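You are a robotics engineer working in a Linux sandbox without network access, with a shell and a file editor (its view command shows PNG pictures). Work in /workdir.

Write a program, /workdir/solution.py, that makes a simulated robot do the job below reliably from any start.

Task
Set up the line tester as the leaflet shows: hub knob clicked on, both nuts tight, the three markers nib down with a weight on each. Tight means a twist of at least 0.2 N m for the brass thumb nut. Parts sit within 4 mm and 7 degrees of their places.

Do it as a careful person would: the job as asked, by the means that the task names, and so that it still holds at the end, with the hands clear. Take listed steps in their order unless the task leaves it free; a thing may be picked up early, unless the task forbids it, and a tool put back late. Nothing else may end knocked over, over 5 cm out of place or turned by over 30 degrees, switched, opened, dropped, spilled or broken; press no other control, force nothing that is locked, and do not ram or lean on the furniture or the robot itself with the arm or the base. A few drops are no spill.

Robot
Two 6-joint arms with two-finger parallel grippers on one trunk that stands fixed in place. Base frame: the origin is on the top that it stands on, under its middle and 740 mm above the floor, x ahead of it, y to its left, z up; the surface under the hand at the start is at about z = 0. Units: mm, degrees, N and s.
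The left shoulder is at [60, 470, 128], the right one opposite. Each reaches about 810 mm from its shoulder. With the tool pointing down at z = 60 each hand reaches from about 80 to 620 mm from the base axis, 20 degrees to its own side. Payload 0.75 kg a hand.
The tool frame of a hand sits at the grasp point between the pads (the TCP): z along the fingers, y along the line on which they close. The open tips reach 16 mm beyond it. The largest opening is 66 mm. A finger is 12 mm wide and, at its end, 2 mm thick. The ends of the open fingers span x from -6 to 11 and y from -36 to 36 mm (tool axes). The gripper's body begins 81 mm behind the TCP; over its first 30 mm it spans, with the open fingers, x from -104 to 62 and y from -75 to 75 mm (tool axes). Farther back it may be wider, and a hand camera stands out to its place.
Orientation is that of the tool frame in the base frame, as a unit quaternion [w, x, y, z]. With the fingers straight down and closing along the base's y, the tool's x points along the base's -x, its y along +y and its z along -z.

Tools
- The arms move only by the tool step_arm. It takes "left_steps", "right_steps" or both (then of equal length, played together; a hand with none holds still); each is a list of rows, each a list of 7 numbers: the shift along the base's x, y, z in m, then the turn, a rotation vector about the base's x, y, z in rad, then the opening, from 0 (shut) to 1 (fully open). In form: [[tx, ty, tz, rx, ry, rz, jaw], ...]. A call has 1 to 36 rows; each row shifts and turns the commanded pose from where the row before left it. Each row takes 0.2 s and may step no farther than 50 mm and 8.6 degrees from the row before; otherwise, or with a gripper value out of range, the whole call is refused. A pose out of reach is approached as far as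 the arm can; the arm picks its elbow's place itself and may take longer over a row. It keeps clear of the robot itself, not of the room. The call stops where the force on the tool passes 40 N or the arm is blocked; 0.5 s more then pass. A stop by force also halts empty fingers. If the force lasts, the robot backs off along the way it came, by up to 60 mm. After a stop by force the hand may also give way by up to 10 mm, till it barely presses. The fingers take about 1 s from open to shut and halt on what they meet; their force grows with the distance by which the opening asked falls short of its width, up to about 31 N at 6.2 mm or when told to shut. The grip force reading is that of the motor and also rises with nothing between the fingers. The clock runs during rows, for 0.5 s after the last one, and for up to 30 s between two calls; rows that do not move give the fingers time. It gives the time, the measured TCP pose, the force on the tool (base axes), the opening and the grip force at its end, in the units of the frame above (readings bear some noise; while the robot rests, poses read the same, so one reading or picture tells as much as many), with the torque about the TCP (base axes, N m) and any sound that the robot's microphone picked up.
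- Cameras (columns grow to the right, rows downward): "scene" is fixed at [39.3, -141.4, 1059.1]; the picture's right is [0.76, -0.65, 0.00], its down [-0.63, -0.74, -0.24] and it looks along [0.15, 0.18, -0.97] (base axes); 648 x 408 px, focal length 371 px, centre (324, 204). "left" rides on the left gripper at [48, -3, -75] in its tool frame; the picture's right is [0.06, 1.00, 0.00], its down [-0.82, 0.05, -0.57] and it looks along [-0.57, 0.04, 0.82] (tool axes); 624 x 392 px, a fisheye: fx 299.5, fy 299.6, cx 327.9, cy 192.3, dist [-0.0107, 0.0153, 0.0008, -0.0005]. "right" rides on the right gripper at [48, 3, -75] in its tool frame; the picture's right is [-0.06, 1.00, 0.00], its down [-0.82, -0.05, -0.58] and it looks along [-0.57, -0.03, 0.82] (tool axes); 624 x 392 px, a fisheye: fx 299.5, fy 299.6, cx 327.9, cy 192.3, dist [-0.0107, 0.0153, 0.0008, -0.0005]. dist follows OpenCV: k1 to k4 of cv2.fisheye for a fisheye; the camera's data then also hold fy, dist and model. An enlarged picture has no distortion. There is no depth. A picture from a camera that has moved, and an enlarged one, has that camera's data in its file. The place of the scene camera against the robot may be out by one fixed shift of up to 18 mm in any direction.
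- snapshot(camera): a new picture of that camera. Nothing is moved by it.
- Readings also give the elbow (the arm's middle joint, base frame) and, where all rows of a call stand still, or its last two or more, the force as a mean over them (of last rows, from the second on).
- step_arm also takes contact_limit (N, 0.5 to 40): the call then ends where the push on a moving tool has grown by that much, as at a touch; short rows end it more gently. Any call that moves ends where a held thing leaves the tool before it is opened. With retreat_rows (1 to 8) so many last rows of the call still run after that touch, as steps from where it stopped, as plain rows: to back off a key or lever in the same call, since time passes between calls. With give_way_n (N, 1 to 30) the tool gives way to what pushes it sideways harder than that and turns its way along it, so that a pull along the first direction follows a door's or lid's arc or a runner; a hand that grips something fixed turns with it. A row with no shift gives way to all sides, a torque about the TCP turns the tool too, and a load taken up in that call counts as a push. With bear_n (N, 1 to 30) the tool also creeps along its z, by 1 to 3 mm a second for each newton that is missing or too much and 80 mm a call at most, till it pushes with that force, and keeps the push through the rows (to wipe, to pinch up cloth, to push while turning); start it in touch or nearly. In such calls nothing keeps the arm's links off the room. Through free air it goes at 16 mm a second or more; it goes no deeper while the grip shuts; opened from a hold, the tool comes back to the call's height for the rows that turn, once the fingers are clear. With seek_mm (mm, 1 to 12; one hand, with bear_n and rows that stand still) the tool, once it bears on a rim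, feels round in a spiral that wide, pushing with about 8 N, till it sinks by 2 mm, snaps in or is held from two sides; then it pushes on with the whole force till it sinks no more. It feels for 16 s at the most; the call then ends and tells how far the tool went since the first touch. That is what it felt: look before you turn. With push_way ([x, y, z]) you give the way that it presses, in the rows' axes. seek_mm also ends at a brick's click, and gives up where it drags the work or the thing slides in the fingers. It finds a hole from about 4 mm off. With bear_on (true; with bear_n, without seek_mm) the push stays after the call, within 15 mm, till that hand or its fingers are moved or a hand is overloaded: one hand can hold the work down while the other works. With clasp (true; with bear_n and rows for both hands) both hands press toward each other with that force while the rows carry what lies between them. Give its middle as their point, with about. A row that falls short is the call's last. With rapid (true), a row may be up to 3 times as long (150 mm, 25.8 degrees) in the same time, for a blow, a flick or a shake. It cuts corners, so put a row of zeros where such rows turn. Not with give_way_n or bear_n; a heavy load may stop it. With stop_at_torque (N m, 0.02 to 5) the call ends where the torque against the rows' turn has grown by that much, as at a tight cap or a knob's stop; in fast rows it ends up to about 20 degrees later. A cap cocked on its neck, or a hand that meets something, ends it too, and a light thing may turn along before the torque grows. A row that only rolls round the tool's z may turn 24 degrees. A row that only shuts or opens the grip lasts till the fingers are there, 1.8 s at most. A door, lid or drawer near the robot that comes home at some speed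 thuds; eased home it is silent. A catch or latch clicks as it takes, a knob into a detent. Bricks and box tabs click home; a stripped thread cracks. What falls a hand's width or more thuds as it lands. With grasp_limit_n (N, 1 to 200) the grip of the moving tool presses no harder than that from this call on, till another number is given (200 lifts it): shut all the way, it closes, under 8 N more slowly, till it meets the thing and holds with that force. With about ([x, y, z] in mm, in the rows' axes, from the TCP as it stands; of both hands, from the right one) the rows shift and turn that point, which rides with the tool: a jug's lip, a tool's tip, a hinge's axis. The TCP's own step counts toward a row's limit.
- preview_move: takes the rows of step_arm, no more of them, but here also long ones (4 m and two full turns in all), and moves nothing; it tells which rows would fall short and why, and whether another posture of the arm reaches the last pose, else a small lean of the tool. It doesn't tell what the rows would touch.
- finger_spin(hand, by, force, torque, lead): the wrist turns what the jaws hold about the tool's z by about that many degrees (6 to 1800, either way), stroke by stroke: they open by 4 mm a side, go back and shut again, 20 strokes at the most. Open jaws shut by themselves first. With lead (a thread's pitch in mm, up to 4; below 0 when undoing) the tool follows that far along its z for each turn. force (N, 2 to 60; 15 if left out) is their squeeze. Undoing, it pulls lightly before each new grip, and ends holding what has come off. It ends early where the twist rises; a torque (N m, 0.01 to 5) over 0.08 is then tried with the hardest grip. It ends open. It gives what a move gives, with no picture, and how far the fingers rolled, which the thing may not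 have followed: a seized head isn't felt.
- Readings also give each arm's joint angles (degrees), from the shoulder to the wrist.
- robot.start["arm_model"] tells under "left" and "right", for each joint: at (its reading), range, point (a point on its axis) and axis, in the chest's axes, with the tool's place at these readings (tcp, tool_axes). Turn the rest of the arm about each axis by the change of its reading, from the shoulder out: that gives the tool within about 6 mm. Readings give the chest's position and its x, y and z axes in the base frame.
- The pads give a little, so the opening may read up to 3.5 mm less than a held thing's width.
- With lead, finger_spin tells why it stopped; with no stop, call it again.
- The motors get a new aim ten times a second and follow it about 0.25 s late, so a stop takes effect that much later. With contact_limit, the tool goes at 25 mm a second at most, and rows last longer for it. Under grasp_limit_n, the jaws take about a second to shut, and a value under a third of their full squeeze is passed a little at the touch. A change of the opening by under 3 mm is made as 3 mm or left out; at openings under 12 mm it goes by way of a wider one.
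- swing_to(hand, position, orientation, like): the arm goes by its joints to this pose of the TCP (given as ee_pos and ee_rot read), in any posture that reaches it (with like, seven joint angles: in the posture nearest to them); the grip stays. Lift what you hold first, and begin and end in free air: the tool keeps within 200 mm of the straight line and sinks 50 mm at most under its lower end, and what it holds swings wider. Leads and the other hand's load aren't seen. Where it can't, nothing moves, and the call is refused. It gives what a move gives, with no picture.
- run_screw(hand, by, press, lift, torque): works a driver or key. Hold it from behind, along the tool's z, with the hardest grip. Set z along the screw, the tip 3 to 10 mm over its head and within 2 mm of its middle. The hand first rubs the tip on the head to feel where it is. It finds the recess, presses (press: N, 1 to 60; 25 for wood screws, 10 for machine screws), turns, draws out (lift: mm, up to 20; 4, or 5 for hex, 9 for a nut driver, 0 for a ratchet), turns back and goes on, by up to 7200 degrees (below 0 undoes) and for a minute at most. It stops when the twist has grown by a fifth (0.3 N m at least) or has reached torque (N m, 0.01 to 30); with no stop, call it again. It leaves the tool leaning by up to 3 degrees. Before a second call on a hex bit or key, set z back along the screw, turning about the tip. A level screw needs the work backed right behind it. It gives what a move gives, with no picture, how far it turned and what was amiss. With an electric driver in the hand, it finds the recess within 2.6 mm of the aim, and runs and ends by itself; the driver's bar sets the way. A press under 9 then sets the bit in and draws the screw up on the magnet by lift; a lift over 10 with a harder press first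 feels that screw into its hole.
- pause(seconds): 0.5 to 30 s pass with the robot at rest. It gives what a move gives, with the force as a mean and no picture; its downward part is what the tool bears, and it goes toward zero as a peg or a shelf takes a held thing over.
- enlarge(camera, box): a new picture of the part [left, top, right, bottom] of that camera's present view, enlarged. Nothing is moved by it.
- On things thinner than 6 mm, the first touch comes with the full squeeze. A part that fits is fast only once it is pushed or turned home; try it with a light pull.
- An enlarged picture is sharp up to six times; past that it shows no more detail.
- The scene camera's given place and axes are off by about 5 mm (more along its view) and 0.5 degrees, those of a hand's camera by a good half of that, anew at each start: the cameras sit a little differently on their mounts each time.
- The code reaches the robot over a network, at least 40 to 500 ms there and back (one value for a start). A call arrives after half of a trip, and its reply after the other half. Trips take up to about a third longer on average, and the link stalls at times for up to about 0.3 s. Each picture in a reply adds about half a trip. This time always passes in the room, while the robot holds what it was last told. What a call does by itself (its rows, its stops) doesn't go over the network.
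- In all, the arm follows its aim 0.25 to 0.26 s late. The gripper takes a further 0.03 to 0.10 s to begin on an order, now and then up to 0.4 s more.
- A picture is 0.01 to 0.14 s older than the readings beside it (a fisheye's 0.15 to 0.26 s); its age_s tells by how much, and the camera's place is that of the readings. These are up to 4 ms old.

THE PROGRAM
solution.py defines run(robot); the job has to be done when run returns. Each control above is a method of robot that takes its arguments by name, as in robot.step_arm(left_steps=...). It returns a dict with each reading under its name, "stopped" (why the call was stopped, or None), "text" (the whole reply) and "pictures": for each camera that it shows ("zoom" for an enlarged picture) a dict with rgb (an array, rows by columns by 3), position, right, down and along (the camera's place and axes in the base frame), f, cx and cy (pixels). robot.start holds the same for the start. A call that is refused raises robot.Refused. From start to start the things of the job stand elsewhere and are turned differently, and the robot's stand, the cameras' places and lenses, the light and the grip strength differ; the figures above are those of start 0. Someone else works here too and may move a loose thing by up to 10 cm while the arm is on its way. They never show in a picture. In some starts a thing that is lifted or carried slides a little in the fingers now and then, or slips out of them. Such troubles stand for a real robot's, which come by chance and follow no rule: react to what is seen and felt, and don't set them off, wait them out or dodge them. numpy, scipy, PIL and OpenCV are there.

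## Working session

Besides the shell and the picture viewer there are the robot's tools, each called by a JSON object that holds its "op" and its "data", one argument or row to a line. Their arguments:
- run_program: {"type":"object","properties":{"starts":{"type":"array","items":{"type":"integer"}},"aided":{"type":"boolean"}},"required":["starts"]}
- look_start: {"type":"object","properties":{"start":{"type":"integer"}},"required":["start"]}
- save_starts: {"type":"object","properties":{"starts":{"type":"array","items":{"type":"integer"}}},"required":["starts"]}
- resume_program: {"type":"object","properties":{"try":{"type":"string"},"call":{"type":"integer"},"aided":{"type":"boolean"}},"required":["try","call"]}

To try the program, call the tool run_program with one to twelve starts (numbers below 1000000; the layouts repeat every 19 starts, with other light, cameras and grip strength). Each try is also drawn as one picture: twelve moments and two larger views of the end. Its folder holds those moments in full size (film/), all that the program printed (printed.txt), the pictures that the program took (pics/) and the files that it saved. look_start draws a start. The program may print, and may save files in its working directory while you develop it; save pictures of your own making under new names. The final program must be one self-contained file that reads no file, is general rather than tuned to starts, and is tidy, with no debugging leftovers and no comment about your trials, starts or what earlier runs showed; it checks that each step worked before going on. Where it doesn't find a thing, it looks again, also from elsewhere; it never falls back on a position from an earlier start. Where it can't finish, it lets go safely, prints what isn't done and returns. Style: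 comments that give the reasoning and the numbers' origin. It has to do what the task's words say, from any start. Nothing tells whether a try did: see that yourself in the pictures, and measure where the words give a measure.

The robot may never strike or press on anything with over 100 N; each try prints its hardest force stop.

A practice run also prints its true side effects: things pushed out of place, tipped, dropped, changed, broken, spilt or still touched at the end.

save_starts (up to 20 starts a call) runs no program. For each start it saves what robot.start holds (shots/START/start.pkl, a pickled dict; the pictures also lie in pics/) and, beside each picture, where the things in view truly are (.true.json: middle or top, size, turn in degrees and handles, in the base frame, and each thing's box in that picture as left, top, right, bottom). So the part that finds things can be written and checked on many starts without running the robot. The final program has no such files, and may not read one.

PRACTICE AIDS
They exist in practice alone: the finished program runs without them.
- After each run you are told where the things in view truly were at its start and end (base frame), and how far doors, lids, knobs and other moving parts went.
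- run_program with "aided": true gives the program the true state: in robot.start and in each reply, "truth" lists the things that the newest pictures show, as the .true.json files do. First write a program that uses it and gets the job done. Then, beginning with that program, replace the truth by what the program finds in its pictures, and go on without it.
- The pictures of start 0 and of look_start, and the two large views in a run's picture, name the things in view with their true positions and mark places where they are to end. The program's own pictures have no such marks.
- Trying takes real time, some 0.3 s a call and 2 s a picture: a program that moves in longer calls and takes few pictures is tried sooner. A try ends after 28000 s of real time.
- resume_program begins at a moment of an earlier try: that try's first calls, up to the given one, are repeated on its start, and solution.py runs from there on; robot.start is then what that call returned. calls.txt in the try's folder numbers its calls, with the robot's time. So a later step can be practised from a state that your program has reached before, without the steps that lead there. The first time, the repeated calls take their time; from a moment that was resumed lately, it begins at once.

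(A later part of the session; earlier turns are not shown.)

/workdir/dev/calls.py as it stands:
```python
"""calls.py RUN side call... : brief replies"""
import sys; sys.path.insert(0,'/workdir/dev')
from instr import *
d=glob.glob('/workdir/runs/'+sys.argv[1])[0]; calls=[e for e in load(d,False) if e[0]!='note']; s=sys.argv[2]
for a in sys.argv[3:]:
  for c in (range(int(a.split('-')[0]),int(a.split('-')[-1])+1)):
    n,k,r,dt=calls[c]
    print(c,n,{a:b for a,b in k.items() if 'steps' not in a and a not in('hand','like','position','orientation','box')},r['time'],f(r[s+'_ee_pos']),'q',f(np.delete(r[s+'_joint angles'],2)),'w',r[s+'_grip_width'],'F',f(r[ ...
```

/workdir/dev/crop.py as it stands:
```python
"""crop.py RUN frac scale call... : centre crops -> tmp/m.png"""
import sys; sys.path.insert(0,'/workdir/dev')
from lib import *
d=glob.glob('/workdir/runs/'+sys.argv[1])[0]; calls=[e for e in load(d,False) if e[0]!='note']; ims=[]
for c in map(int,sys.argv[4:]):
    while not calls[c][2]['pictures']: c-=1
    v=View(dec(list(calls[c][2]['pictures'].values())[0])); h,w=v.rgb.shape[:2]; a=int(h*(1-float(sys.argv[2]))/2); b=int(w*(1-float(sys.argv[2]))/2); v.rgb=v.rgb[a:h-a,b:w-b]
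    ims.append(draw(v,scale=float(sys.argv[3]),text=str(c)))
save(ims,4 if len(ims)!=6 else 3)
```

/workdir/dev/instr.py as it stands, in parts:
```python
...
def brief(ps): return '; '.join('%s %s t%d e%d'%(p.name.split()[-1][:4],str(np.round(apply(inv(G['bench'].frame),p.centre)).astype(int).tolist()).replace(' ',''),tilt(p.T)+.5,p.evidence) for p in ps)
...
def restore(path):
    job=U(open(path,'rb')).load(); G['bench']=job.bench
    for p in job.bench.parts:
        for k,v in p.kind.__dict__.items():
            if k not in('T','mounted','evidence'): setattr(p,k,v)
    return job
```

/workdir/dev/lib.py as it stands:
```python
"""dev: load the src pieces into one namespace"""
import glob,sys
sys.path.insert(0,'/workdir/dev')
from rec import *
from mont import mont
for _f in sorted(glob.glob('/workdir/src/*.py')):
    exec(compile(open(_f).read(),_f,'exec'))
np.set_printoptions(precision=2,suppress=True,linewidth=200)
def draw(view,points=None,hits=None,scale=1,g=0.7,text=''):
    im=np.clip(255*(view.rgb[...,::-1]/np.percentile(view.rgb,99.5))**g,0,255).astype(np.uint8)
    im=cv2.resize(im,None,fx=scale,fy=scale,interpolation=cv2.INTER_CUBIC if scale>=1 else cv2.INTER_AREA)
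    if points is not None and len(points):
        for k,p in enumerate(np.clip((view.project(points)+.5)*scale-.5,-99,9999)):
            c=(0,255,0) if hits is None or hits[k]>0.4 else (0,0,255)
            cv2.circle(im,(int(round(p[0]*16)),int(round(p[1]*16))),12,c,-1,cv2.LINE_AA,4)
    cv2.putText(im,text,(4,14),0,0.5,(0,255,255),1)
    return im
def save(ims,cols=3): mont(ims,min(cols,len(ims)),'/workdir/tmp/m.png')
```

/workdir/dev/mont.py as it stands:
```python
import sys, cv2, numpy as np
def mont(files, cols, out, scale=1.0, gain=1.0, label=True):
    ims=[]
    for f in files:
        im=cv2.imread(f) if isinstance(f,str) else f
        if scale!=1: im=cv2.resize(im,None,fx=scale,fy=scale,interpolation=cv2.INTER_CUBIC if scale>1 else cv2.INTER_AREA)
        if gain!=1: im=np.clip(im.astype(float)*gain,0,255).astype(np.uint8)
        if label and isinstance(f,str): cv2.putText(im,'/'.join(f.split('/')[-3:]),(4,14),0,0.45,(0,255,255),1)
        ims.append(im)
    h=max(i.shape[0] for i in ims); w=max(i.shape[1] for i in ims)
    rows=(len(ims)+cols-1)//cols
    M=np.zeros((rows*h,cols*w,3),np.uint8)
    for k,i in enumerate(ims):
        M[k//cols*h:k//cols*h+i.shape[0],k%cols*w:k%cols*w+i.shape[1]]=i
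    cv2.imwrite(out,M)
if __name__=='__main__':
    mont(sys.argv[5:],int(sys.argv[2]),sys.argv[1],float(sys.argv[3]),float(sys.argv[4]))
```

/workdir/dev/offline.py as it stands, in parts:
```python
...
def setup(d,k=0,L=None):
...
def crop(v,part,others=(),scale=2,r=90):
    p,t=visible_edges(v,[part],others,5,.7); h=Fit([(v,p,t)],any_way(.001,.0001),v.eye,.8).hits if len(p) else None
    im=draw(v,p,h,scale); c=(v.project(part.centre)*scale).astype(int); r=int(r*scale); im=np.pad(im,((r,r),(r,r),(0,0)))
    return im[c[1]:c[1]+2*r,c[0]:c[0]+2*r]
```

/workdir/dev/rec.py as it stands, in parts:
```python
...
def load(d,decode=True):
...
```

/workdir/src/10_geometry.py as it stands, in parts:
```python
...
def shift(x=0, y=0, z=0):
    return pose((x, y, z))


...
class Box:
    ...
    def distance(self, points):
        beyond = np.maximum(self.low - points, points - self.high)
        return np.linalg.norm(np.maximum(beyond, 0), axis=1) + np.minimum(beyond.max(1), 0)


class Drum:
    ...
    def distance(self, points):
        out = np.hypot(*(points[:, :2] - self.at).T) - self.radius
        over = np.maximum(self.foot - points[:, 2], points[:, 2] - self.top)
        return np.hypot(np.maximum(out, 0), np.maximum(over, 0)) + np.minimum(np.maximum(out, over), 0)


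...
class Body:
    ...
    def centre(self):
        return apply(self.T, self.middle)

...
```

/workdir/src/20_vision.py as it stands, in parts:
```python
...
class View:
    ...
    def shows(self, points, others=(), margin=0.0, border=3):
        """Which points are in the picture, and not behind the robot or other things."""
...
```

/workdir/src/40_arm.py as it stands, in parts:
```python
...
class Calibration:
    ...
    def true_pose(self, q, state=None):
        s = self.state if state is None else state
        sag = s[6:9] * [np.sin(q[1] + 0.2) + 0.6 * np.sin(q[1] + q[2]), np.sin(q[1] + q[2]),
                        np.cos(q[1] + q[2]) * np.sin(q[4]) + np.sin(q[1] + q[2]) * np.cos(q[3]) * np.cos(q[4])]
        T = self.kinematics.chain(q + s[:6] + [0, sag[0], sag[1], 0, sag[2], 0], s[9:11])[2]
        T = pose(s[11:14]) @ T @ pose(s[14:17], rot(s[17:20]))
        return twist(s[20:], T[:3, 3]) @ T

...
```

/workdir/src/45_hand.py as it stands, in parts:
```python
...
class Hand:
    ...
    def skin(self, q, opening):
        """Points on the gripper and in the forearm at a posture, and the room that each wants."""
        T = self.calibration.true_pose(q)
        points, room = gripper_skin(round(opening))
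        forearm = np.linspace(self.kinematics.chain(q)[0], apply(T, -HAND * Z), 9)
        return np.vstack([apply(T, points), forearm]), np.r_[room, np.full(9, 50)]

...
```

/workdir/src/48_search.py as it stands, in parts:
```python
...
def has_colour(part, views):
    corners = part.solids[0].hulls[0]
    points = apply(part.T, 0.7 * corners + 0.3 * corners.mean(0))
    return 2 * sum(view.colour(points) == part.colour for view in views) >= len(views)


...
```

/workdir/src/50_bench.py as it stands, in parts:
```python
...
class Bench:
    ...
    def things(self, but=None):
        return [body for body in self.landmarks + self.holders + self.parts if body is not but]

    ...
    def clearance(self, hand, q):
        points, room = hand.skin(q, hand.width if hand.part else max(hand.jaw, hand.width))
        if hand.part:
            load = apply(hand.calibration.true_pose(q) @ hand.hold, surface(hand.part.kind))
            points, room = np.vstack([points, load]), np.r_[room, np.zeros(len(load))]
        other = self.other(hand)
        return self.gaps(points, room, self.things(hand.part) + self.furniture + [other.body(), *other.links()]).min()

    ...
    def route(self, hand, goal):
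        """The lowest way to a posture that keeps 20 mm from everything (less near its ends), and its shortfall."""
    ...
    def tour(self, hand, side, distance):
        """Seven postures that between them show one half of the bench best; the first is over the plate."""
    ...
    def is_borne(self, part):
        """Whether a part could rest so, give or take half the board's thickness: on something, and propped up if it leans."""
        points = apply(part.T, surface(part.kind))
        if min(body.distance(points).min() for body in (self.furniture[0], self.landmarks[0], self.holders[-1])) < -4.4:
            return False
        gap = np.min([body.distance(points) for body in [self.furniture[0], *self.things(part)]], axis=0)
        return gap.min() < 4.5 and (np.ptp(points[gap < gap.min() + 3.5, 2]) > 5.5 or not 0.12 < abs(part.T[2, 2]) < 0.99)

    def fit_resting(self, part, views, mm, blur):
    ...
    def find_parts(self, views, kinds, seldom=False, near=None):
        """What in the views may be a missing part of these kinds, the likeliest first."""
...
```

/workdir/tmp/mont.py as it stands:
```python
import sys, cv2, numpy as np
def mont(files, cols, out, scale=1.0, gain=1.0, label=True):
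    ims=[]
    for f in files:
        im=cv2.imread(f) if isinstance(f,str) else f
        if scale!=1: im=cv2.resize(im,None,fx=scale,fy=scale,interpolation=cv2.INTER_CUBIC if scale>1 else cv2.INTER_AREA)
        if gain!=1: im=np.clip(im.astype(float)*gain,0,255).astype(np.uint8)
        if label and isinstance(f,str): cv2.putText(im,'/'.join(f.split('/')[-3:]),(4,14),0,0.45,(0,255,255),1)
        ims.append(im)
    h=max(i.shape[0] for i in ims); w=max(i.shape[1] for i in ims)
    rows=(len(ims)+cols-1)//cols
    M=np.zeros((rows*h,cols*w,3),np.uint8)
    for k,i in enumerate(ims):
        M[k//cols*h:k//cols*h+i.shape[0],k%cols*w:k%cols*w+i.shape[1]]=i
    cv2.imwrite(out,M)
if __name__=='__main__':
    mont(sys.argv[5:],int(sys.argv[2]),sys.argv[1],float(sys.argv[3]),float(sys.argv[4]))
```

{"op": "run_program", "data": {
  "starts": [0,1,2,3,4,13],
  "aided": true
}}

```text
start 0: the program ran to its end; ended at 862 s after 362 calls; force stops 0; side effects: lt bush1 is still touched; picture: runs/014_start0/film.png
truly, at the start (base frame, mm): bearing ring middle [334.0, -381.0, 13.0], turned -11.0 degrees; black turntable middle [401.0, 240.0, 24.0], turned -90.0 degrees; round test card middle [409.0, -300.0, 40.0], turned -90.0 degrees; spacer sleeve middle [273.0, 135.0, 38.0], turned 64.0 degrees; spacer sleeve middle [396.0, -194.0, 38.0], turned -177.0 degrees; yellow bridge middle [209.0, -30.0, 25.0], turned -90.0 degrees; guide bush middle [265.0, -323.0, 23.0], turned 3.0 degrees; black sample marker middle [268.0, 245.0, 82.0], turned -90.0 degrees; steel weight middle [203.0, 284.0, 20.0], turned -105.0 degrees; guide bush middle [302.0, -216.0, 23.0], turned 174.0 degrees; blue sample marker middle [268.0, 186.0, 82.0], turned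 -90.0 degrees; steel weight middle [151.0, 343.0, 12.0], turned -88.0 degrees; guide bush middle [242.0, -267.0, 23.0], turned -123.0 degrees; red sample marker middle [268.0, 305.0, 82.0], turned -90.0 degrees; steel weight middle [260.0, 362.0, 13.0], turned 178.0 degrees; red hub knob middle [224.0, -372.0, 21.0], turned -117.0 degrees
truly, at the end (base frame, mm): bearing ring middle [359.0, -30.0, 25.0], turned -56.0 degrees; black turntable middle [359.0, -30.0, 44.0], turned 91.0 degrees; round test card middle [409.0, -300.0, 40.0], turned -90.0 degrees; spacer sleeve middle [359.0, 84.0, 50.0], turned -102.0 degrees; spacer sleeve middle [359.0, -144.0, 50.0], turned -179.0 degrees; yellow bridge middle [360.0, -30.0, 85.0], turned -90.0 degrees; guide bush middle [265.0, -323.0, 23.0], turned 3.0 degrees; black sample marker middle [268.0, 245.0, 82.0], turned -90.0 degrees; steel weight middle [203.0, 284.0, 20.0], turned -105.0 degrees; guide bush middle [303.0, -218.0, 56.0], turned 175.0 degrees; blue sample marker middle [268.0, 185.0, 82.0], turned -90.0 degrees; steel weight middle [151.0, 343.0, 12.0], turned -88.0 degrees; guide bush middle [242.0, -267.0, 23.0], turned -123.0 degrees; red sample marker middle [268.0, 305.0, 82.0], turned -90.0 degrees; steel weight middle [260.0, 362.0, 13.0], turned 178.0 degrees; red hub knob middle [224.0, -372.0, 21.0], turned -117.0 degrees
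bush: the bush sits too far askew in the fingers
bush: the bush sits too far askew in the fingers

start 1: the program ran to its end; ended at 723 s after 345 calls; force stops 0; side effects: none; picture: runs/014_start1/film.png
truly, at the start (base frame, mm): bearing ring middle [320.0, -419.0, 10.0], turned -15.0 degrees; black turntable middle [401.0, 240.0, 24.0], turned -90.0 degrees; round test card middle [409.0, -300.0, 40.0], turned -90.0 degrees; spacer sleeve middle [487.0, -32.0, 38.0], turned -162.0 degrees; spacer sleeve middle [273.0, -235.0, 38.0], turned 14.0 degrees; yellow bridge middle [209.0, -30.0, 25.0], turned -90.0 degrees; guide bush middle [244.0, -323.0, 23.0], turned -161.0 degrees; black sample marker middle [268.0, 245.0, 82.0], turned -90.0 degrees; steel weight middle [396.0, 396.0, 11.0], turned 49.0 degrees; guide bush middle [187.0, -228.0, 23.0], turned -15.0 degrees; blue sample marker middle [268.0, 186.0, 82.0], turned -90.0 degrees; steel weight middle [201.0, 144.0, 20.0], turned -164.0 degrees; guide bush middle [418.0, -397.0, 23.0], turned 171.0 degrees; red sample marker middle [268.0, 305.0, 82.0], turned -90.0 degrees; steel weight middle [213.0, 291.0, 20.0], turned -134.0 degrees; red hub knob middle [227.0, -401.0, 21.0], turned 144.0 degrees
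truly, at the end (base frame, mm): bearing ring middle [360.0, -29.0, 25.0], turned -164.0 degrees; black turntable middle [360.0, -30.0, 44.0], turned 31.0 degrees; round test card middle [360.0, -31.0, 38.0], turned -23.0 degrees; spacer sleeve middle [359.0, 84.0, 50.0], turned 179.0 degrees; spacer sleeve middle [359.0, -144.0, 50.0], turned 9.0 degrees; yellow bridge middle [359.0, -30.0, 85.0], turned -90.0 degrees; guide bush middle [244.0, -323.0, 23.0], turned -161.0 degrees; black sample marker middle [268.0, 246.0, 82.0], turned -90.0 degrees; steel weight middle [396.0, 396.0, 11.0], turned 49.0 degrees; guide bush middle [187.0, -227.0, 23.0], turned -15.0 degrees; blue sample marker middle [268.0, 186.0, 82.0], turned -90.0 degrees; steel weight middle [201.0, 144.0, 20.0], turned -164.0 degrees; guide bush middle [418.0, -397.0, 23.0], turned 171.0 degrees; red sample marker middle [268.0, 305.0, 82.0], turned -90.0 degrees; steel weight middle [213.0, 291.0, 20.0], turned -134.0 degrees; red hub knob middle [360.0, -30.0, 51.0], turned 179.0 degrees
bush: the bush sits too far askew in the fingers
bush: no free way for the left arm

start 2: the program ran to its end; ended at 828 s after 341 calls; force stops 0; side effects: lt card is still touched; lt hub is still touched; picture: runs/014_start2/film.png
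truly, at the start (base frame, mm): bearing ring middle [268.0, -309.0, 13.0], turned 71.0 degrees; black turntable middle [401.0, 240.0, 24.0], turned -90.0 degrees; round test card middle [409.0, -300.0, 40.0], turned -90.0 degrees; spacer sleeve middle [371.0, -439.0, 10.0], turned -2.0 degrees; spacer sleeve middle [301.0, -228.0, 38.0], turned -77.0 degrees; yellow bridge middle [209.0, -30.0, 25.0], turned -90.0 degrees; guide bush middle [362.0, -213.0, 23.0], turned 3.0 degrees; black sample marker middle [268.0, 245.0, 82.0], turned -90.0 degrees; steel weight middle [245.0, 343.0, 20.0], turned 123.0 degrees; guide bush middle [257.0, -390.0, 23.0], turned 84.0 degrees; blue sample marker middle [268.0, 185.0, 82.0], turned -90.0 degrees; steel weight middle [210.0, 198.0, 20.0], turned -154.0 degrees; guide bush middle [103.0, -222.0, 14.0], turned -95.0 degrees; red sample marker middle [268.0, 305.0, 82.0], turned -90.0 degrees; steel weight middle [179.0, 368.0, 12.0], turned -155.0 degrees; red hub knob middle [214.0, -375.0, 21.0], turned -90.0 degrees
truly, at the end (base frame, mm): black turntable middle [360.0, -29.0, 44.0], turned 32.0 degrees; round test card middle [361.0, -29.0, 38.0], turned 30.0 degrees; spacer sleeve middle [371.0, -439.0, 10.0], turned -2.0 degrees; spacer sleeve middle [301.0, -227.0, 38.0], turned -77.0 degrees; yellow bridge middle [209.0, -29.0, 25.0], turned -90.0 degrees; guide bush middle [362.0, -212.0, 23.0], turned 3.0 degrees; black sample marker middle [269.0, 246.0, 82.0], turned -90.0 degrees; steel weight middle [245.0, 344.0, 20.0], turned 123.0 degrees; guide bush middle [257.0, -389.0, 23.0], turned 84.0 degrees; blue sample marker middle [269.0, 186.0, 82.0], turned -90.0 degrees; steel weight middle [210.0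, 199.0, 20.0], turned -154.0 degrees; guide bush middle [103.0, -222.0, 14.0], turned -95.0 degrees; red sample marker middle [268.0, 306.0, 82.0], turned -90.0 degrees; steel weight middle [179.0, 368.0, 12.0], turned -155.0 degrees; red hub knob middle [360.0, -28.0, 53.0], turned -45.0 degrees; brass thumb nut middle [327.0, -407.0, 17.0], turned -48.0 degrees
hub knob: the hub knob did not click
hub knob: the hub knob did not click

start 3: the program ran to its end; ended at 449 s after 206 calls; force stops 0; side effects: none; picture: runs/014_start3/film.png
truly, at the start (base frame, mm): bearing ring middle [508.0, -143.0, 10.0], turned -84.0 degrees; black turntable middle [401.0, 240.0, 24.0], turned -90.0 degrees; round test card middle [409.0, -300.0, 40.0], turned -90.0 degrees; spacer sleeve middle [279.0, -205.0, 38.0], turned -90.0 degrees; spacer sleeve middle [230.0, -442.0, 10.0], turned -175.0 degrees; yellow bridge middle [209.0, -30.0, 25.0], turned -90.0 degrees; guide bush middle [570.0, -222.0, 14.0], turned 78.0 degrees; black sample marker middle [268.0, 245.0, 82.0], turned -90.0 degrees; steel weight middle [274.0, 346.0, 20.0], turned 116.0 degrees; guide bush middle [214.0, -262.0, 23.0], turned -90.0 degrees; blue sample marker middle [268.0, 185.0, 82.0], turned -90.0 degrees; steel weight middle [207.0, 374.0, 12.0], turned -6.0 degrees; guide bush middle [224.0, -313.0, 23.0], turned -63.0 degrees; red sample marker middle [268.0, 305.0, 82.0], turned -90.0 degrees; steel weight middle [216.0, 218.0, 20.0], turned -107.0 degrees; red hub knob middle [283.0, -379.0, 21.0], turned 146.0 degrees
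truly, at the end (base frame, mm): bearing ring middle [510.0, -143.0, 9.0], turned -84.0 degrees; black turntable middle [401.0, 240.0, 24.0], turned -90.0 degrees; round test card middle [409.0, -300.0, 40.0], turned -90.0 degrees; spacer sleeve middle [279.0, -205.0, 38.0], turned -90.0 degrees; spacer sleeve middle [230.0, -442.0, 10.0], turned -175.0 degrees; yellow bridge middle [209.0, -30.0, 25.0], turned -90.0 degrees; guide bush middle [570.0, -222.0, 14.0], turned 78.0 degrees; black sample marker middle [268.0, 245.0, 82.0], turned -90.0 degrees; steel weight middle [274.0, 346.0, 20.0], turned 116.0 degrees; guide bush middle [214.0, -262.0, 23.0], turned -90.0 degrees; blue sample marker middle [268.0, 185.0, 82.0], turned -90.0 degrees; steel weight middle [207.0, 374.0, 12.0], turned -6.0 degrees; guide bush middle [224.0, -313.0, 23.0], turned -63.0 degrees; red sample marker middle [268.0, 305.0, 82.0], turned -90.0 degrees; steel weight middle [216.0, 218.0, 20.0], turned -107.0 degrees; red hub knob middle [283.0, -379.0, 21.0], turned 146.0 degrees
bearing ring: the bearing ring sits too far askew in the fingers
bearing ring: no free way for the left arm

start 4: the program ran to its end; ended at 466 s after 217 calls; force stops 0; side effects: none; picture: runs/014_start4/film.png
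truly, at the start (base frame, mm): bearing ring middle [324.0, -126.0, 13.0], turned 124.0 degrees; black turntable middle [398.0, 427.0, 24.0], turned 169.0 degrees; round test card middle [409.0, -200.0, 40.0], turned -90.0 degrees; spacer sleeve middle [292.0, 228.0, 38.0], turned -5.0 degrees; spacer sleeve middle [448.0, -91.0, 38.0], turned 150.0 degrees; yellow bridge middle [209.0, 70.0, 25.0], turned -90.0 degrees; guide bush middle [199.0, -226.0, 23.0], turned 124.0 degrees; black sample marker middle [268.0, 345.0, 82.0], turned -90.0 degrees; steel weight middle [199.0, 416.0, 20.0], turned 77.0 degrees; guide bush middle [216.0, -130.0, 23.0], turned 22.0 degrees; blue sample marker middle [268.0, 286.0, 82.0], turned -90.0 degrees; steel weight middle [204.0, 277.0, 20.0], turned 98.0 degrees; guide bush middle [300.0, -380.0, 14.0], turned 124.0 degrees; red sample marker middle [268.0, 405.0, 82.0], turned -90.0 degrees; steel weight middle [313.0, 270.0, 20.0], turned 17.0 degrees; red hub knob middle [196.0, -288.0, 21.0], turned -122.0 degrees
truly, at the end (base frame, mm): bearing ring middle [324.0, -126.0, 13.0], turned 124.0 degrees; black turntable middle [398.0, 427.0, 24.0], turned 169.0 degrees; round test card middle [409.0, -200.0, 40.0], turned -90.0 degrees; spacer sleeve middle [360.0, 183.0, 50.0], turned -21.0 degrees; spacer sleeve middle [357.0, -45.0, 50.0], turned 164.0 degrees; yellow bridge middle [359.0, 69.0, 85.0], turned -91.0 degrees; guide bush middle [199.0, -226.0, 23.0], turned 124.0 degrees; black sample marker middle [268.0, 345.0, 82.0], turned -90.0 degrees; steel weight middle [199.0, 416.0, 20.0], turned 77.0 degrees; guide bush middle [216.0, -130.0, 23.0], turned 22.0 degrees; blue sample marker middle [268.0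, 286.0, 82.0], turned -90.0 degrees; steel weight middle [204.0, 277.0, 20.0], turned 98.0 degrees; guide bush middle [300.0, -380.0, 14.0], turned 124.0 degrees; red sample marker middle [268.0, 405.0, 82.0], turned -90.0 degrees; steel weight middle [313.0, 270.0, 20.0], turned 17.0 degrees; red hub knob middle [196.0, -288.0, 21.0], turned -122.0 degrees

start 13: the program ran to its end; ended at 323 s after 173 calls; force stops 0; side effects: none; picture: runs/014_start13/film.png
truly, at the start (base frame, mm): bearing ring middle [420.0, -399.0, 13.0], turned 133.0 degrees; black turntable middle [398.0, 265.0, 24.0], turned -173.0 degrees; round test card middle [409.0, -300.0, 40.0], turned -90.0 degrees; spacer sleeve middle [280.0, -423.0, 29.0], turned 79.0 degrees; spacer sleeve middle [291.0, -197.0, 38.0], turned 92.0 degrees; yellow bridge middle [209.0, -30.0, 25.0], turned -90.0 degrees; guide bush middle [211.0, -405.0, 23.0], turned -179.0 degrees; black sample marker middle [268.0, 245.0, 82.0], turned -90.0 degrees; steel weight middle [211.0, 305.0, 20.0], turned -90.0 degrees; guide bush middle [203.0, -202.0, 23.0], turned 61.0 degrees; blue sample marker middle [268.0, 185.0, 82.0], turned -90.0 degrees; steel weight middle [211.0, 245.0, 20.0], turned -90.0 degrees; guide bush middle [324.0, -367.0, 23.0], turned -25.0 degrees; red sample marker middle [268.0, 305.0, 82.0], turned -90.0 degrees; steel weight middle [211.0, 185.0, 20.0], turned -90.0 degrees; red hub knob middle [261.0, -338.0, 21.0], turned 21.0 degrees
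truly, at the end (base frame, mm): bearing ring middle [420.0, -399.0, 13.0], turned 133.0 degrees; black turntable middle [398.0, 265.0, 24.0], turned -173.0 degrees; round test card middle [409.0, -300.0, 40.0], turned -90.0 degrees; spacer sleeve middle [280.0, -423.0, 29.0], turned 79.0 degrees; spacer sleeve middle [291.0, -197.0, 38.0], turned 96.0 degrees; yellow bridge middle [209.0, -30.0, 25.0], turned -90.0 degrees; guide bush middle [211.0, -405.0, 23.0], turned -179.0 degrees; black sample marker middle [268.0, 245.0, 82.0], turned -90.0 degrees; steel weight middle [211.0, 305.0, 20.0], turned -90.0 degrees; guide bush middle [203.0, -202.0, 23.0], turned 61.0 degrees; blue sample marker middle [268.0, 185.0, 82.0], turned -90.0 degrees; steel weight middle [211.0, 245.0, 20.0], turned -90.0 degrees; guide bush middle [324.0, -367.0, 23.0], turned -25.0 degrees; red sample marker middle [268.0, 305.0, 82.0], turned -90.0 degrees; steel weight middle [211.0, 185.0, 20.0], turned -90.0 degrees; red hub knob middle [261.0, -338.0, 21.0], turned 21.0 degrees
sleeve: the right arm stopped: stopped in row 7 (right hand): the held thing left the tool; the commanded pose is now the measured one
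sleeve: no free way for the left arm
```

```bash
cd /workdir; cat > dev/t.sh <<'E'
#!/bin/bash
# t.sh RUN from to [extra grep -v patterns]: trace lines between calls
f=$(ls -d /workdir/runs/$1)/trace.txt
awk -v a=$2 -v b=$3 '$1>=a && $1<=b {$2=""; print}' $f | grep -v -E "${4:-reg|appr|CHECKP|MOUNTED}" | cut -c1-${W:-230}
E
chmod +x dev/t.sh; for s in 0 1 2 3 4 13; do echo == $s; grep -E 'inspect|PARTS|TROUBLE|route|sunk|confirm' runs/014_start$s/trace.txt | sed -E 's/(brid|card|turn|mark|bush) \[[^;|]*t[01] e[0-9]*;//g' | awk '{$2="";print}' | cut -c1-400; done
```

```text
== 0
93  inspect weig [-207,371,12] t91 e44
101  inspect weig [-98,390,12] t90 e35
109  PARTS slee [-86,165,38] t0 e55; nut [119,-164,17] t0 e47; nut [-155,259,17] t0 e41; weig [-156,313,19] t0 e40; knob [-134,-341,20] t0 e40; slee [37,-163,38] t1 e39; ring [-24,-350,13] t0 e35; weig [-206,372,12] t91 e58; weig [-98,389,12] t90 e49 | missing []
247  TROUBLE the bush sits too far askew in the fingers
336  inspect weig [-207,373,12] t90 e33
344  inspect weig [-98,391,12] t89 e20
352  PARTS nut [-155,260,17] t0 e48; weig [-156,314,19] t0 e44; knob [-134,-342,20] t0 e42; nut [119,-165,17] t0 e38; weig [-206,372,12] t91 e61; weig [-99,390,12] t90 e43 | missing []
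362  TROUBLE the bush sits too far askew in the fingers
== 1
94  inspect ring [-39,-387,11] t24 e40
101  PARTS knob [-132,-370,20] t0 e60; weig [-145,320,19] t0 e43; weig [-157,174,19] t0 e39; slee [-86,-204,38] t0 e36; nut [-28,-181,17] t0 e35; nut [-99,373,17] t0 e34; slee [128,-2,38] t0 e26; weig [38,425,10] t0 e23; ring [-39,-388,8] t25 e84 | missing ['black marker', 'red marker']
172  sunk True card rig[-0.0 -0.8 48.7] t7.5 (err[-0.0 0.2 0.7] true t8)
279  TROUBLE the bush sits too far askew in the fingers
345  route left 46 short 20.6
345  TROUBLE no free way for the left arm
== 2
90  inspect weig [-180,399,12] t90 e37
97  inspect slee [12,-410,10] t90 e31
106  PARTS ring [-91,-279,13] t0 e63; nut [-134,158,17] t0 e54; knob [-145,-345,20] t0 e54; bush [-256,-192,14] t180 e48; slee [-58,-198,38] t0 e41; weig [-149,228,19] t0 e40; nut [-32,-379,17] t0 e39; weig [-114,373,19] t0 e30; weig [-180,398,12] t90 e42; slee [11,-410,10] t90 e58 | missing []
175  sunk True card rig[0.2 -0.5 46.8] t6.3 (err[0.2 -0.5 -0.2] true t6)
208  TROUBLE the hub knob did not click
297  inspect slee [11,-410,10] t90 e49
304  inspect weig [-180,398,12] t90 e29
313  PARTS slee [-58,-198,38] t0 e60; nut [-134,159,17] t0 e60; knob [-143,-343,20] t0 e57; nut [-32,-378,17] t0 e47; weig [-114,373,19] t0 e38; bush [-256,-193,14] t180 e33; weig [-149,228,19] t0 e31; slee [11,-410,10] t90 e55; weig [-180,398,12] t90 e42 | missing []
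341  TROUBLE the hub knob did not click
== 3
92  inspect ring [150,-113,11] t24 e39
100  inspect slee [-128,-411,10] t90 e31
108  inspect weig [-153,404,12] t91 e25
117  PARTS nut [-122,169,17] t0 e62; knob [-76,-349,20] t0 e61; nut [-20,-350,17] t0 e53; slee [-80,-175,38] t0 e52; weig [-143,248,19] t0 e29; bush [211,-192,14] t180 e25; weig [-85,376,19] t0 e23; ring [151,-114,10] t23 e93; slee [-128,-413,10] t90 e21; weig [-152,403,12] t91 e38 | missing []
128  TROUBLE the bearing ring sits too far askew in the fingers
206  route left 49 short 32.0
206  TROUBLE no free way for the left arm
== 4
90  PARTS ring [-34,-196,13] t0 e74; slee [89,-161,38] t0 e58; weig [-46,200,19] t0 e52; nut [36,-171,17] t0 e49; bush [-59,-450,14] t180 e48; slee [-67,158,38] t0 e47; nut [-148,165,17] t0 e44; weig [-160,347,19] t1 e37; knob [-163,-358,20] t0 e35; weig [-155,207,19] t0 e35 | missing []
== 13
92  PARTS knob [-98,-308,20] t0 e67; nut [-147,164,17] t0 e54; slee [-68,-166,38] t0 e53; ring [62,-368,13] t0 e48; slee [-79,-393,29] t0 e46; nut [-96,-213,17] t0 e46; weig [-147,334,19] t0 e46; weig [-147,275,19] t0 e45; weig [-147,215,19] t0 e33 | missing []
100  TROUBLE the right arm stopped: stopped in row 7 (right hand): the held thing left the tool; the commanded pose is now the measured one
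173  route left 49 short 26.5
173  TROUBLE no free way for the left arm
```

```bash
cd /workdir; dev/t.sh 014_start4 165 300
```

```text
166  hold 0.80/114 w 24.4 moved [-0.0 0.0 0.0] [-0.1 0.1 -0.0] nut rig[22.0 -101.9 138.9] t0.2
169  glide [-0.1 -0.2 2.2 0.1 -0.1 -0.1] F [1.0 2.6 2.6]
169  lower True [-0.0 -0.2 -0.8] calls 1
169  put tool tilt 1 q [55 35 58 0 88 21]
172  SEE 0.76 [-0.8 -1.7 19.0] hand foot [-0.0 -0.2 16.2] nut rig[-0.8 -115.7 118.0] t0.0
173  glide [0.3 -0.1 3.7 0.3 -0.2 0.2] F [-1.6 -1.6 2.3]
174  SEE 0.66 [-0.3 -0.7 9.1] hand foot [0.4 0.0 5.7] nut rig[-0.3 -114.7 108.1] t0.0
175  roll 139 t 371.9 q [54.5 34.8 59.9 0.1 85.5 159.3] w 24.4 F [-7.7, -8.9, -1.4] [0.22, -0.28, 0.01]
176  SEE 0.55 [1.0 -2.9 5.1] hand foot [-0.7 -1.4 4.6] nut rig[1.0 -116.9 104.1] t0.1
177  jaw 36 36.3 0.1
178  roll -319 t 377.4 q [54.5 35.0 59.8 0.3 85.5 -159.2] w 36.3 F [2.8, 4.2, 3.2] [-0.2, 0.11, -0.01]
179  jaw 0 24.8 31.1
180  roll 320 t 383.9 q [54.6 34.9 60.2 -0.1 85.3 159.8] w 24.8 F [1.1, 0.3, -0.2] [0.13, -0.24, 0.03]
181  SEE 0.63 [5.0 -9.5 -0.1] hand foot [-0.7 -1.9 2.0] nut rig[5.0 -123.5 98.9] t0.1
182  jaw 36 35.9 0.0
183  roll -320 t 389.4 q [54.5 34.9 60.2 0.2 85.3 -159.6] w 35.9 F [0.6, 1.6, 1.7] [-0.21, 0.14, 0.03]
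184  jaw 0 24.4 30.9
185  roll 320 t 395.9 q [54.5 35.1 60.1 0.1 85.4 159.6] w 24.4 F [2.3, 2.5, 1.3] [0.18, -0.24, 0.04]
186  SEE 0.60 [2.6 -5.6 1.1] hand foot [-0.8 -1.9 1.0] nut rig[2.6 -119.6 100.1] t0.0
187  jaw 36 36.6 0.1
188  roll -320 t 401.4 q [54.5 35.1 60.3 0.1 85.3 -159.7] w 36.6 F [2.9, 4.4, 2.3] [-0.16, 0.07, 0.01]
189  jaw 0 24.4 30.8
190  roll 320 t 407.9 q [54.6 35.2 60.4 0.2 85.8 159.2] w 24.4 F [-2.8, -4.2, 0.0] [-0.07, -0.03, 0.03]
191  SEE 0.57 [-3.3 -0.5 4.1] hand foot [-3.1 -3.9 -1.1] nut rig[-3.3 -114.5 103.1] t0.0
192  jaw 36 36.6 0.1
193  roll -319 t 413.4 q [54.5 35.2 60.3 0.3 85.4 -159.2] w 36.6 F [-3.0, -5.1, -1.5] [0.04, -0.01, 0.01]
194  jaw 0 24.8 31.3
195  roll 320 t 419.9 q [54.5 35.3 60.3 0.4 85.4 159.4] w 24.8 F [-0.6, 0.1, -0.2] [-0.19, 0.01, 0.03]
196  SEE 0.71 [1.9 -8.5 -2.1] hand foot [-2.2 -2.1 -1.9] nut rig[1.9 -122.5 96.9] t0.1
197  jaw 36 35.9 0.1
198  roll -319 t 425.5 q [54.4 35.2 60.2 0.2 85.6 -159.1] w 35.9 F [-2.5, -3.7, -0.6] [0.03, 0.07, -0.02]
199  jaw 0 24.1 31.2
200  roll 320 t 432.1 q [54.5 35.4 60.2 0.3 85.5 159.6] w 24.1 F [-1.3, -2.1, 0.0] [-0.16, 0.08, 0.02]
201  SEE 0.65 [1.2 -7.2 -2.3] hand foot [-2.4 -2.2 -2.0] nut rig[1.2 -121.2 96.7] t0.0
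202  jaw 36 36.3 0.0
203  roll -320 t 437.6 q [54.6 35.3 60.2 0.3 85.4 -159.3] w 36.3 F [0.6, 1.0, -1.4] [0.09, -0.06, 0.0]
204  jaw 0 24.8 31.0
205  roll 320 t 444.0 q [54.5 35.5 60.1 0.4 85.6 159.5] w 24.8 F [-2.2, -3.1, -0.5] [-0.11, 0.05, 0.01]
206  SEE 0.73 [-0.2 -6.4 -2.7] hand foot [-2.6 -1.9 -2.7] nut rig[-0.2 -120.4 96.3] t0.2
207  jaw 36 35.9 0.0
208  roll -319 t 449.6 q [54.5 35.5 60.0 0.3 85.6 -159.4] w 35.9 F [-0.5, -0.6, -1.9] [0.16, -0.08, 0.01]
209  jaw 0 24.4 30.8
210  TEXT step_arm stopped in row 10 (right hand): the torque grew by the amount asked; the commanded pose is now the measured one
210  roll 320 t 453.9 q [54.5 35.4 60.4 0.2 85.7 -29.6] w 24.4 F [3.5, 4.7, 1.2] [-0.17, 0.14, -0.26]
211  SEE 0.55 [-1.3 -4.0 -1.9] hand foot [-2.8 -2.4 -2.9] nut rig[-1.3 -118.0 97.1] t0.1
212  TEXT step_arm stopped in row 10 (right hand): the torque grew by the amount asked; the commanded pose is now the measured one
212  roll 20 t 459.1 q [54.5 35.3 60.5 0.2 85.6 -25.5] w 24.4 F [3.4, 5.3, 2.6] [-0.02, 0.16, 0.0]
213  TEXT step_arm stopped in row 4 (right hand): the torque grew by the amount asked; the commanded pose is now the measured one
213  roll 20 t 460.8 q [54.6 35.4 60.3 0.1 85.8 -24.9] w 24.4 F [2.8, 4.1, 3.2] [-0.07, -0.07, 0.01]
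214  roll 3 t 462.4 q [54.6 35.4 60.3 0.1 85.8 -24.7] w 24.4 F [5.4, 6.7, 5.0] [-0.27, 0.08, 0.33]
215  roll 3 t 463.9 q [54.6 35.3 60.4 0.1 85.6 -22.2] w 24.4 F [3.2, 3.5, 2.9] [0.08, -0.02, 0.47]
216  jaw 36 36.3 0.0
217  SEE 0.60 [1.8 -8.7 -5.0] hand foot [-2.7 -2.2 -3.1] nut rig[1.7 -122.7 94.0] t0.0
```

```bash
cd /workdir; python dev/crop.py 014_start4 0.75 0.6 172 174 176 181 191 201 211 217
```

```text
(no output)
```

View /workdir/tmp/m.png

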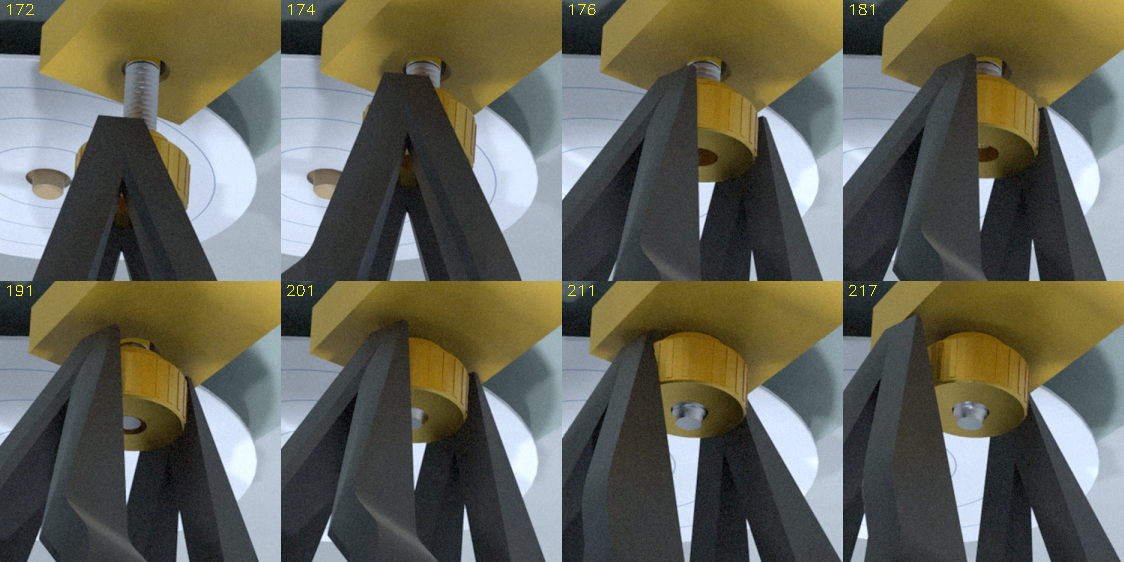

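```bash
cd /workdir; dev/t.sh 014_start2 186 209; python dev/calls.py 014_start2 right 203-208; dev/t.sh 014_start0 238 247; dev/t.sh 014_start1 271 280;  dev/t.sh 014_start3 118 140
```

```text
186  glide [0.3 0.3 0.6 -0.0 0.2 0.4] F [0.3 0.1 3.9]
187  jaw 0 26.9 31.8
188  glide [-0.0 -1.1 2.2 0.1 -0.1 0.0] F [1.1 0.2 -6.3]
189  hold 0.82/155 w 26.9 moved [-0.2 -0.1 -0.1] [-0.0 0.0 -0.0] hub knob rig[-145.8 -345.8 56.7] t0.2 (err[-0.8 0.2 -1.3] true t0)
193  hold 0.84/156 w 26.9 moved [0.0 0.0 -0.0] [-0.1 -0.0 -0.0] hub knob rig[11.4 20.2 93.4] t0.2 (err[0.4 0.2 -0.6] true t0)
194  measure 0.98/104 moved [0.3 -1.5 -0.2] turntable rig[0.2 -0.0 43.4] t0.1 (err[0.2 -0.0 -0.6] true t0)
202  glide [0.2 0.7 3.1 0.3 -0.3 0.3] F [1.9 1.3 2.7]
203  glide [-0.0 1.1 7.5 0.5 -0.3 0.3] F [0.4 -0.7 10.6]
204  lower True [0.4 1.0 3.5] calls 3
204  put tool tilt 0 q [56 39 61 2 78 -4]
208  TROUBLE the hub knob did not click
208  RECOVER
203 step_arm {} 491.0 [357.4 -21.5 70.3] q [55.8 39.0 61.4 1.7 77.3 -4.1] w 26.9 F [0.4 -0.7 10.6] [-0.22, 0.14, 0.0] 
204 step_arm {} 494.4 [357.9 -21.8 69.3] q [55.7 39.2 61.1 2.0 77.6 -4.0] w 26.9 F [5.1 7.5 4.0] [-0.11, 0.17, -0.02] 
205 step_arm {'bear_n': 28, 'push_way': [0, 0, -1]} 500.2 [359.4 -18.8 57.5] q [55.7 38.4 65.1 2.0 71.7 -4.4] w 26.8 F [-4.9 -5.3 30.2] [-0.75, 0.2, 0.02] 
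206 swing_to {} 501.2 [359.4 -19.0 57.8] q [55.7 38.2 65.3 1.9 71.6 -4.3] w 26.8 F [0.0 -0.9 2.3] [0.1, 0.01, -0.04] 
207 step_arm {'bear_n': 30, 'push_way': [0, 0, -1]} 507.0 [359.5 -18.7 57.5] q [55.8 37.1 67.4 1.9 69.0 -4.3] w 26.8 F [-8.5 -12.9 31.7] [-0.7, 0.45, 0.01] 
208 swing_to {} 508.1 [359.5 -18.8 58.1] q [55.8 37.1 67.4 1.9 69.0 -4.2] w 26.8 F [1.8 1.9 2.5] [-0.01, 0.08, -0.01] 
238  measure 0.78/326 moved [0.5 -0.2 0.8] bridge rig[0.5 -0.1 85.8] t0.1 (err[-0.5 -0.1 0.8] true t0)
238  STEP 10 bush
238  leg bush cost 9.2 right alpha 40 tool tilt 40 seat
241  measure 0.85/183 moved [0.0 -1.8 -3.2] bush rig[-56.3 -187.1 19.8] t0.1 (err[0.7 -1.1 -3.2] true t0)
244  glide [0.1 -0.1 0.7 0.0 -0.2 -0.2] F [-0.4 2.4 3.3]
245  jaw 0 28.7 30.9
246  glide [-1.0 -3.0 -0.7 -0.1 0.3 -0.0] F [-0.3 -0.3 -6.1]
247  hold 0.88/199 w 28.7 moved [0.5 0.0 -0.5] [-0.4 -0.2 -0.4] bush rig[-57.7 -190.3 54.4] t0.8 (err[0.3 -1.3 -2.6] true t1)
247  TROUBLE the bush sits too far askew in the fingers
247  RECOVER
272  measure 0.90/184 moved [0.0 -0.3 -1.3] bush rig[-171.7 -197.7 21.7] t0.3 (err[0.3 0.3 -1.3] true t0)
275  glide [-0.4 -1.3 -0.1 0.3 0.0 -0.2] F [1.2 1.3 4.5]
276  glide [-0.7 -2.5 -0.8 -0.2 0.3 -0.2] F [-3.0 -6.5 -1.4]
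277  jaw 0 28.3 28.5
278  glide [-0.9 -2.3 0.6 0.1 0.1 -0.3] F [0.6 1.0 -6.0]
279  hold 0.76/198 w 28.3 moved [0.3 -0.1 -0.7] [-0.0 -0.5 -0.0] bush rig[-172.2 -199.2 58.5] t0.4 (err[-0.2 -0.2 -0.5] true t0)
279  TROUBLE the bush sits too far askew in the fingers
279  RECOVER
121  measure 0.90/144 moved [-1.1 0.1 0.9] bearing ring rig[149.7 -114.0 10.6] t23.7 (err[0.7 -1.0 0.6] true t22)
124  glide [1.9 -1.1 0.2 -0.2 -0.2 -0.2] F [2.1 1.0 3.3]
125  glide [-0.1 -1.2 -5.0 -0.4 0.1 0.0] F [12.8 10.1 -1.8]
126  jaw 0 31.1 27.3
127  glide [-2.0 -1.7 -7.9 -0.8 0.5 0.3] F [1.8 1.4 -5.9]
128  hold 0.88/136 w 31.1 moved [-0.2 -0.1 0.4] [-0.1 3.2 -0.1] bearing ring rig[150.1 -115.5 42.6] t20.7 (err[0.1 -0.5 0.6] true t23)
128  TROUBLE the bearing ring sits too far askew in the fingers
128  RECOVER
130  hold 0.88/138 w 31.1 moved [0.2 0.0 -0.8] [-0.3 -2.7 -0.2] bearing ring rig[123.1 -114.0 27.2] t26.6 (err[0.1 -1.0 1.2] true t26)
132  glide [1.4 -1.2 3.4 -0.1 -0.4 -0.5] F [1.1 1.3 6.9]
132  lower True [1.4 -1.2 0.4] calls 1
132  put tool tilt 7 q [ 37 43 65 -3 67 -145]
133  jaw 42 41.4 0.0
134  glide [-1.2 -2.0 -6.6 -0.8 0.4 -0.2] F [1.2 0.4 -4.8]
135  measure 0.90/130 moved [0.2 1.2 -0.8] bearing ring rig[151.3 -114.0 10.3] t22.4 (err[0.3 -1.0 1.3] true t20)
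136  glide [-0.5 -1.2 -6.4 -0.8 0.5 -0.1] F [2.0 0.8 -4.7]
```

```bash
cd /workdir; python - <<'E'
import sys; sys.path.insert(0,'/workdir/dev')
from instr import *
for s in (13,3,1):
    d='runs/014_start%d'%s; job=restore(d+'/ck_0.pkl'); B=job.bench; h=B.hands[1]
    h.wanted=h.q=[e[2][1] for e in load(d,False) if e[0]=='note' and e[1]=='ctl' and e[2][0]=='left'][-1]
    print(h.q/DEG,h.T[:3,3],B.clearance(h,h.q))
    way,short=B.route(h,h.REST); print(short,[round(B.clearance(h,q)) for q in way])
    q=min(way,key=lambda q:B.clearance(h,q)); p,r=h.skin(q,66); print(q/DEG,[(k,round((b.distance(p)-r).min()),(b.distance(p)-r).argmin()-len(p)) for k,b in enumerate(B.things()+B.furniture) if (b.distance(p)-r).min()<20])
E
```

```text
[-49.05   8.91  69.32  -2.14 101.19 -79.88] [291.74 165.43 276.26] 30.0
0 [30, 30, 30, 30, 30, 30, 30, 30, 30, 30, 30, 30, 30, 30, 30, 30, 30, 30, 30, 30, 30, 30, 30, 30, 30, 30, 30]
[-48.88   8.82  69.4   -2.13 101.18 -79.61] []
[-48.34   8.01  70.6   -4.7  101.   -78.47] [302.32 159.78 275.75] 30.0
0 [30, 30, 30, 30, 30, 30, 30, 30, 30, 30, 30, 30, 30, 30, 30, 30, 30, 30, 30, 30, 30, 30, 30, 30, 30, 30]
[-48.16   7.91  70.67  -4.69 101.   -78.18] []
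[-47.68   8.29  69.9   -4.96 103.21 -78.19] [300.32 169.64 276.63] 30.0
0 [30, 30, 30, 30, 30, 30, 30, 30, 30, 30, 30, 30, 30, 30, 30, 30, 30, 30, 30, 30, 30, 30, 30, 30, 30, 30]
[-47.51   8.2   69.98  -4.94 103.2  -77.9 ] []
```

```bash
cd /workdir; python - <<'E'
import sys; sys.path.insert(0,'/workdir/dev')
from instr import *
for s in (13,):
    d='runs/014_start%d'%s; job=restore(d+'/ck_0.pkl'); B=job.bench; h=B.hands[1]
    B.tour(B.hands[0],-1,335); st=B.tour(h,1,335)
    for a,b in zip(st,st[1:]):
        h.wanted=h.q=a; way,short=B.route(h,b); print(b/DEG,short,h.calibration.true_pose(b)[:3,3])
        if short>5:
            print([round(B.clearance(h,q)) for q in way])
            q=min(way,key=lambda q:B.clearance(h,q)); p,r=h.skin(q,66); print(q/DEG,[(k,round((b.distance(p)-r).min()),(b.distance(p)-r).argmin()-len(p)) for k,b in enumerate(B.things()+B.furniture) if (b.distance(p)-r).min()<20])
E
```

```text
[-48.19   8.66  69.65   0.61 103.19   1.54] 0 [296.82 180.48 276.27]
[-47.88   9.88  68.02   3.14 101.28  82.37] 0 [312.59 178.01 276.08]
[-42.06 -18.66  99.83   0.65 100.55   2.87] 0 [220.68 304.76 276.33]
[-19.99 -27.52 106.72   3.1  100.31  83.37] 0 [232.59 406.25 276.26]
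[-49.05   8.91  69.32  -2.14 101.19 -79.88] 0 [291.74 165.43 276.26]
[-118.68   -0.28   88.91   21.18   96.45 -107.35] 24.631254450035073 [-57.52 143.17 249.09]
[30, 30, 30, 30, 30, 30, 30, 30, 30, 30, 30, 30, 30, 30, 30, 30, 30, 30, 30, 30, 30, 30, 30, 30, 26, 7, -5, -2, 1, 5, 14, 26, 30, 30, 30, 30, 30, 30, 30, 30, 30, 30, 30, 30, 30, 30, 30, 30, 30]
[-95.33   8.86  51.87  15.46 121.24 -91.8 ] [(26, -5, np.int64(-271))]
```

```bash
cd /workdir; export OMP_NUM_THREADS=1 OPENBLAS_NUM_THREADS=1; grep PARTS runs/014_start1/trace.txt | grep -o 'mark[^;]*'; python - <<'E'
import sys; sys.path.insert(0,'/workdir/dev')
from offline import *
import lib
B,views,truth=setup('runs/014_start1',0)
lp=lib.likely_parts; C=[]
def lp2(*a):
    for p,s in lp(*a):
        C.append((p.at(p.T),s)); yield p,s
lib.likely_parts=lp2
B.find_parts(views,list(MARKERS.values()))
for p,s in C:
    a=instr.brief([p]); fit=B.fit_resting(p,s,4,2.5); print(p.name,a,len(s),'%.2f %.0f'%(fit.share,fit.evidence),instr.brief([p]),B.is_borne(p))
ims=[]
for c,y in (('grey',275),('red',335)):
    p=MARKERS[c].at(B.frame@shift(-91,y,13)); vs=[v for v in views if v.shows(p.centre[None],B.things(),border=12)[0]]
    print([has_colour(p,[v]) for v in vs]); ims+=[crop(v,p,B.things(),scale=.5,r=200) for v in vs]
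save(ims,6)
E
```

```text
mark [-90,215,81] t1 e58
marker', 'red marker']
black marker mark [-87,336,82] t0 e0 3 0.35 -21 mark [-87,336,84] t1 e0 True
blue marker mark [-90,216,82] t0 e0 4 0.79 121 mark [-90,215,81] t1 e0 True
[True, True, True]
[True, False, True]
```

View /workdir/tmp/m.png

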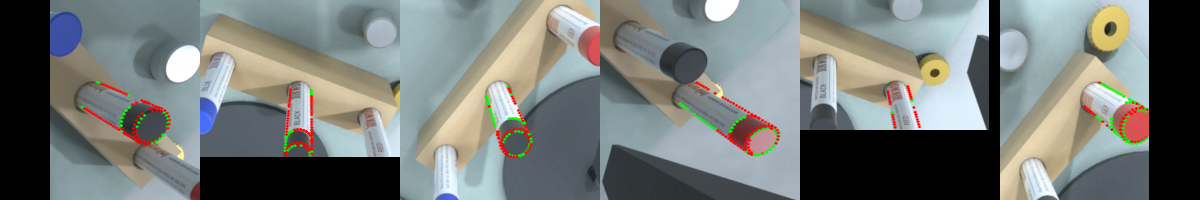

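```bash
cd /workdir; dev/t.sh 014_start1 0 93 xxx | grep -v jaw
```

```text
6  tester 0.84 [349.3 -24.0 0.0]
11  fingers True [3.0 0.2 5.5 0.1 -0.1 -0.0]
12  reg 0.79/271 [-5.0 1.7 1.1] [-1.4 -0.8 1.4]
17  reg 0.81/163 [-0.0 0.3 0.4] [-0.1 0.2 0.1]
22  reg 0.79/341 [-1.2 -0.7 -0.2] [0.3 0.1 -0.1]
28  reg 0.71/92 [2.3 -1.7 2.4] [0.2 0.4 -0.0]
34  reg 0.75/297 [-3.4 -0.1 -2.9] [0.1 -0.8 0.1]
39  reg 0.76/212 [-0.7 0.3 -0.4] [-0.0 0.4 -0.2]
44  reg 0.84/336 [1.6 -1.5 -0.8] [-0.2 0.3 0.2]
54  fingers True [-0.4 2.4 -0.3 0.0 0.1 -0.0]
55  reg 0.65/330 [-11.0 -2.6 -2.3] [-0.1 -2.2 1.4]
60  reg 0.63/302 [-0.9 3.1 -0.8] [-0.3 -0.3 -0.1]
65  reg 0.92/59 [-2.4 3.3 2.8] [-0.3 -0.2 0.0]
70  reg 0.71/214 [-1.7 -1.5 0.3] [0.4 -0.2 0.1]
75  reg 0.66/152 [0.5 1.8 -7.9] [-0.6 -0.4 -0.4]
80  reg 0.78/303 [-2.8 0.4 4.0] [0.0 -0.2 0.2]
85  reg 0.89/161 [-1.5 -0.3 2.6] [0.0 -0.6 0.1]
90  reg 0.84/211 [0.6 -1.1 -19.0] [-0.3 0.2 -0.1]
```

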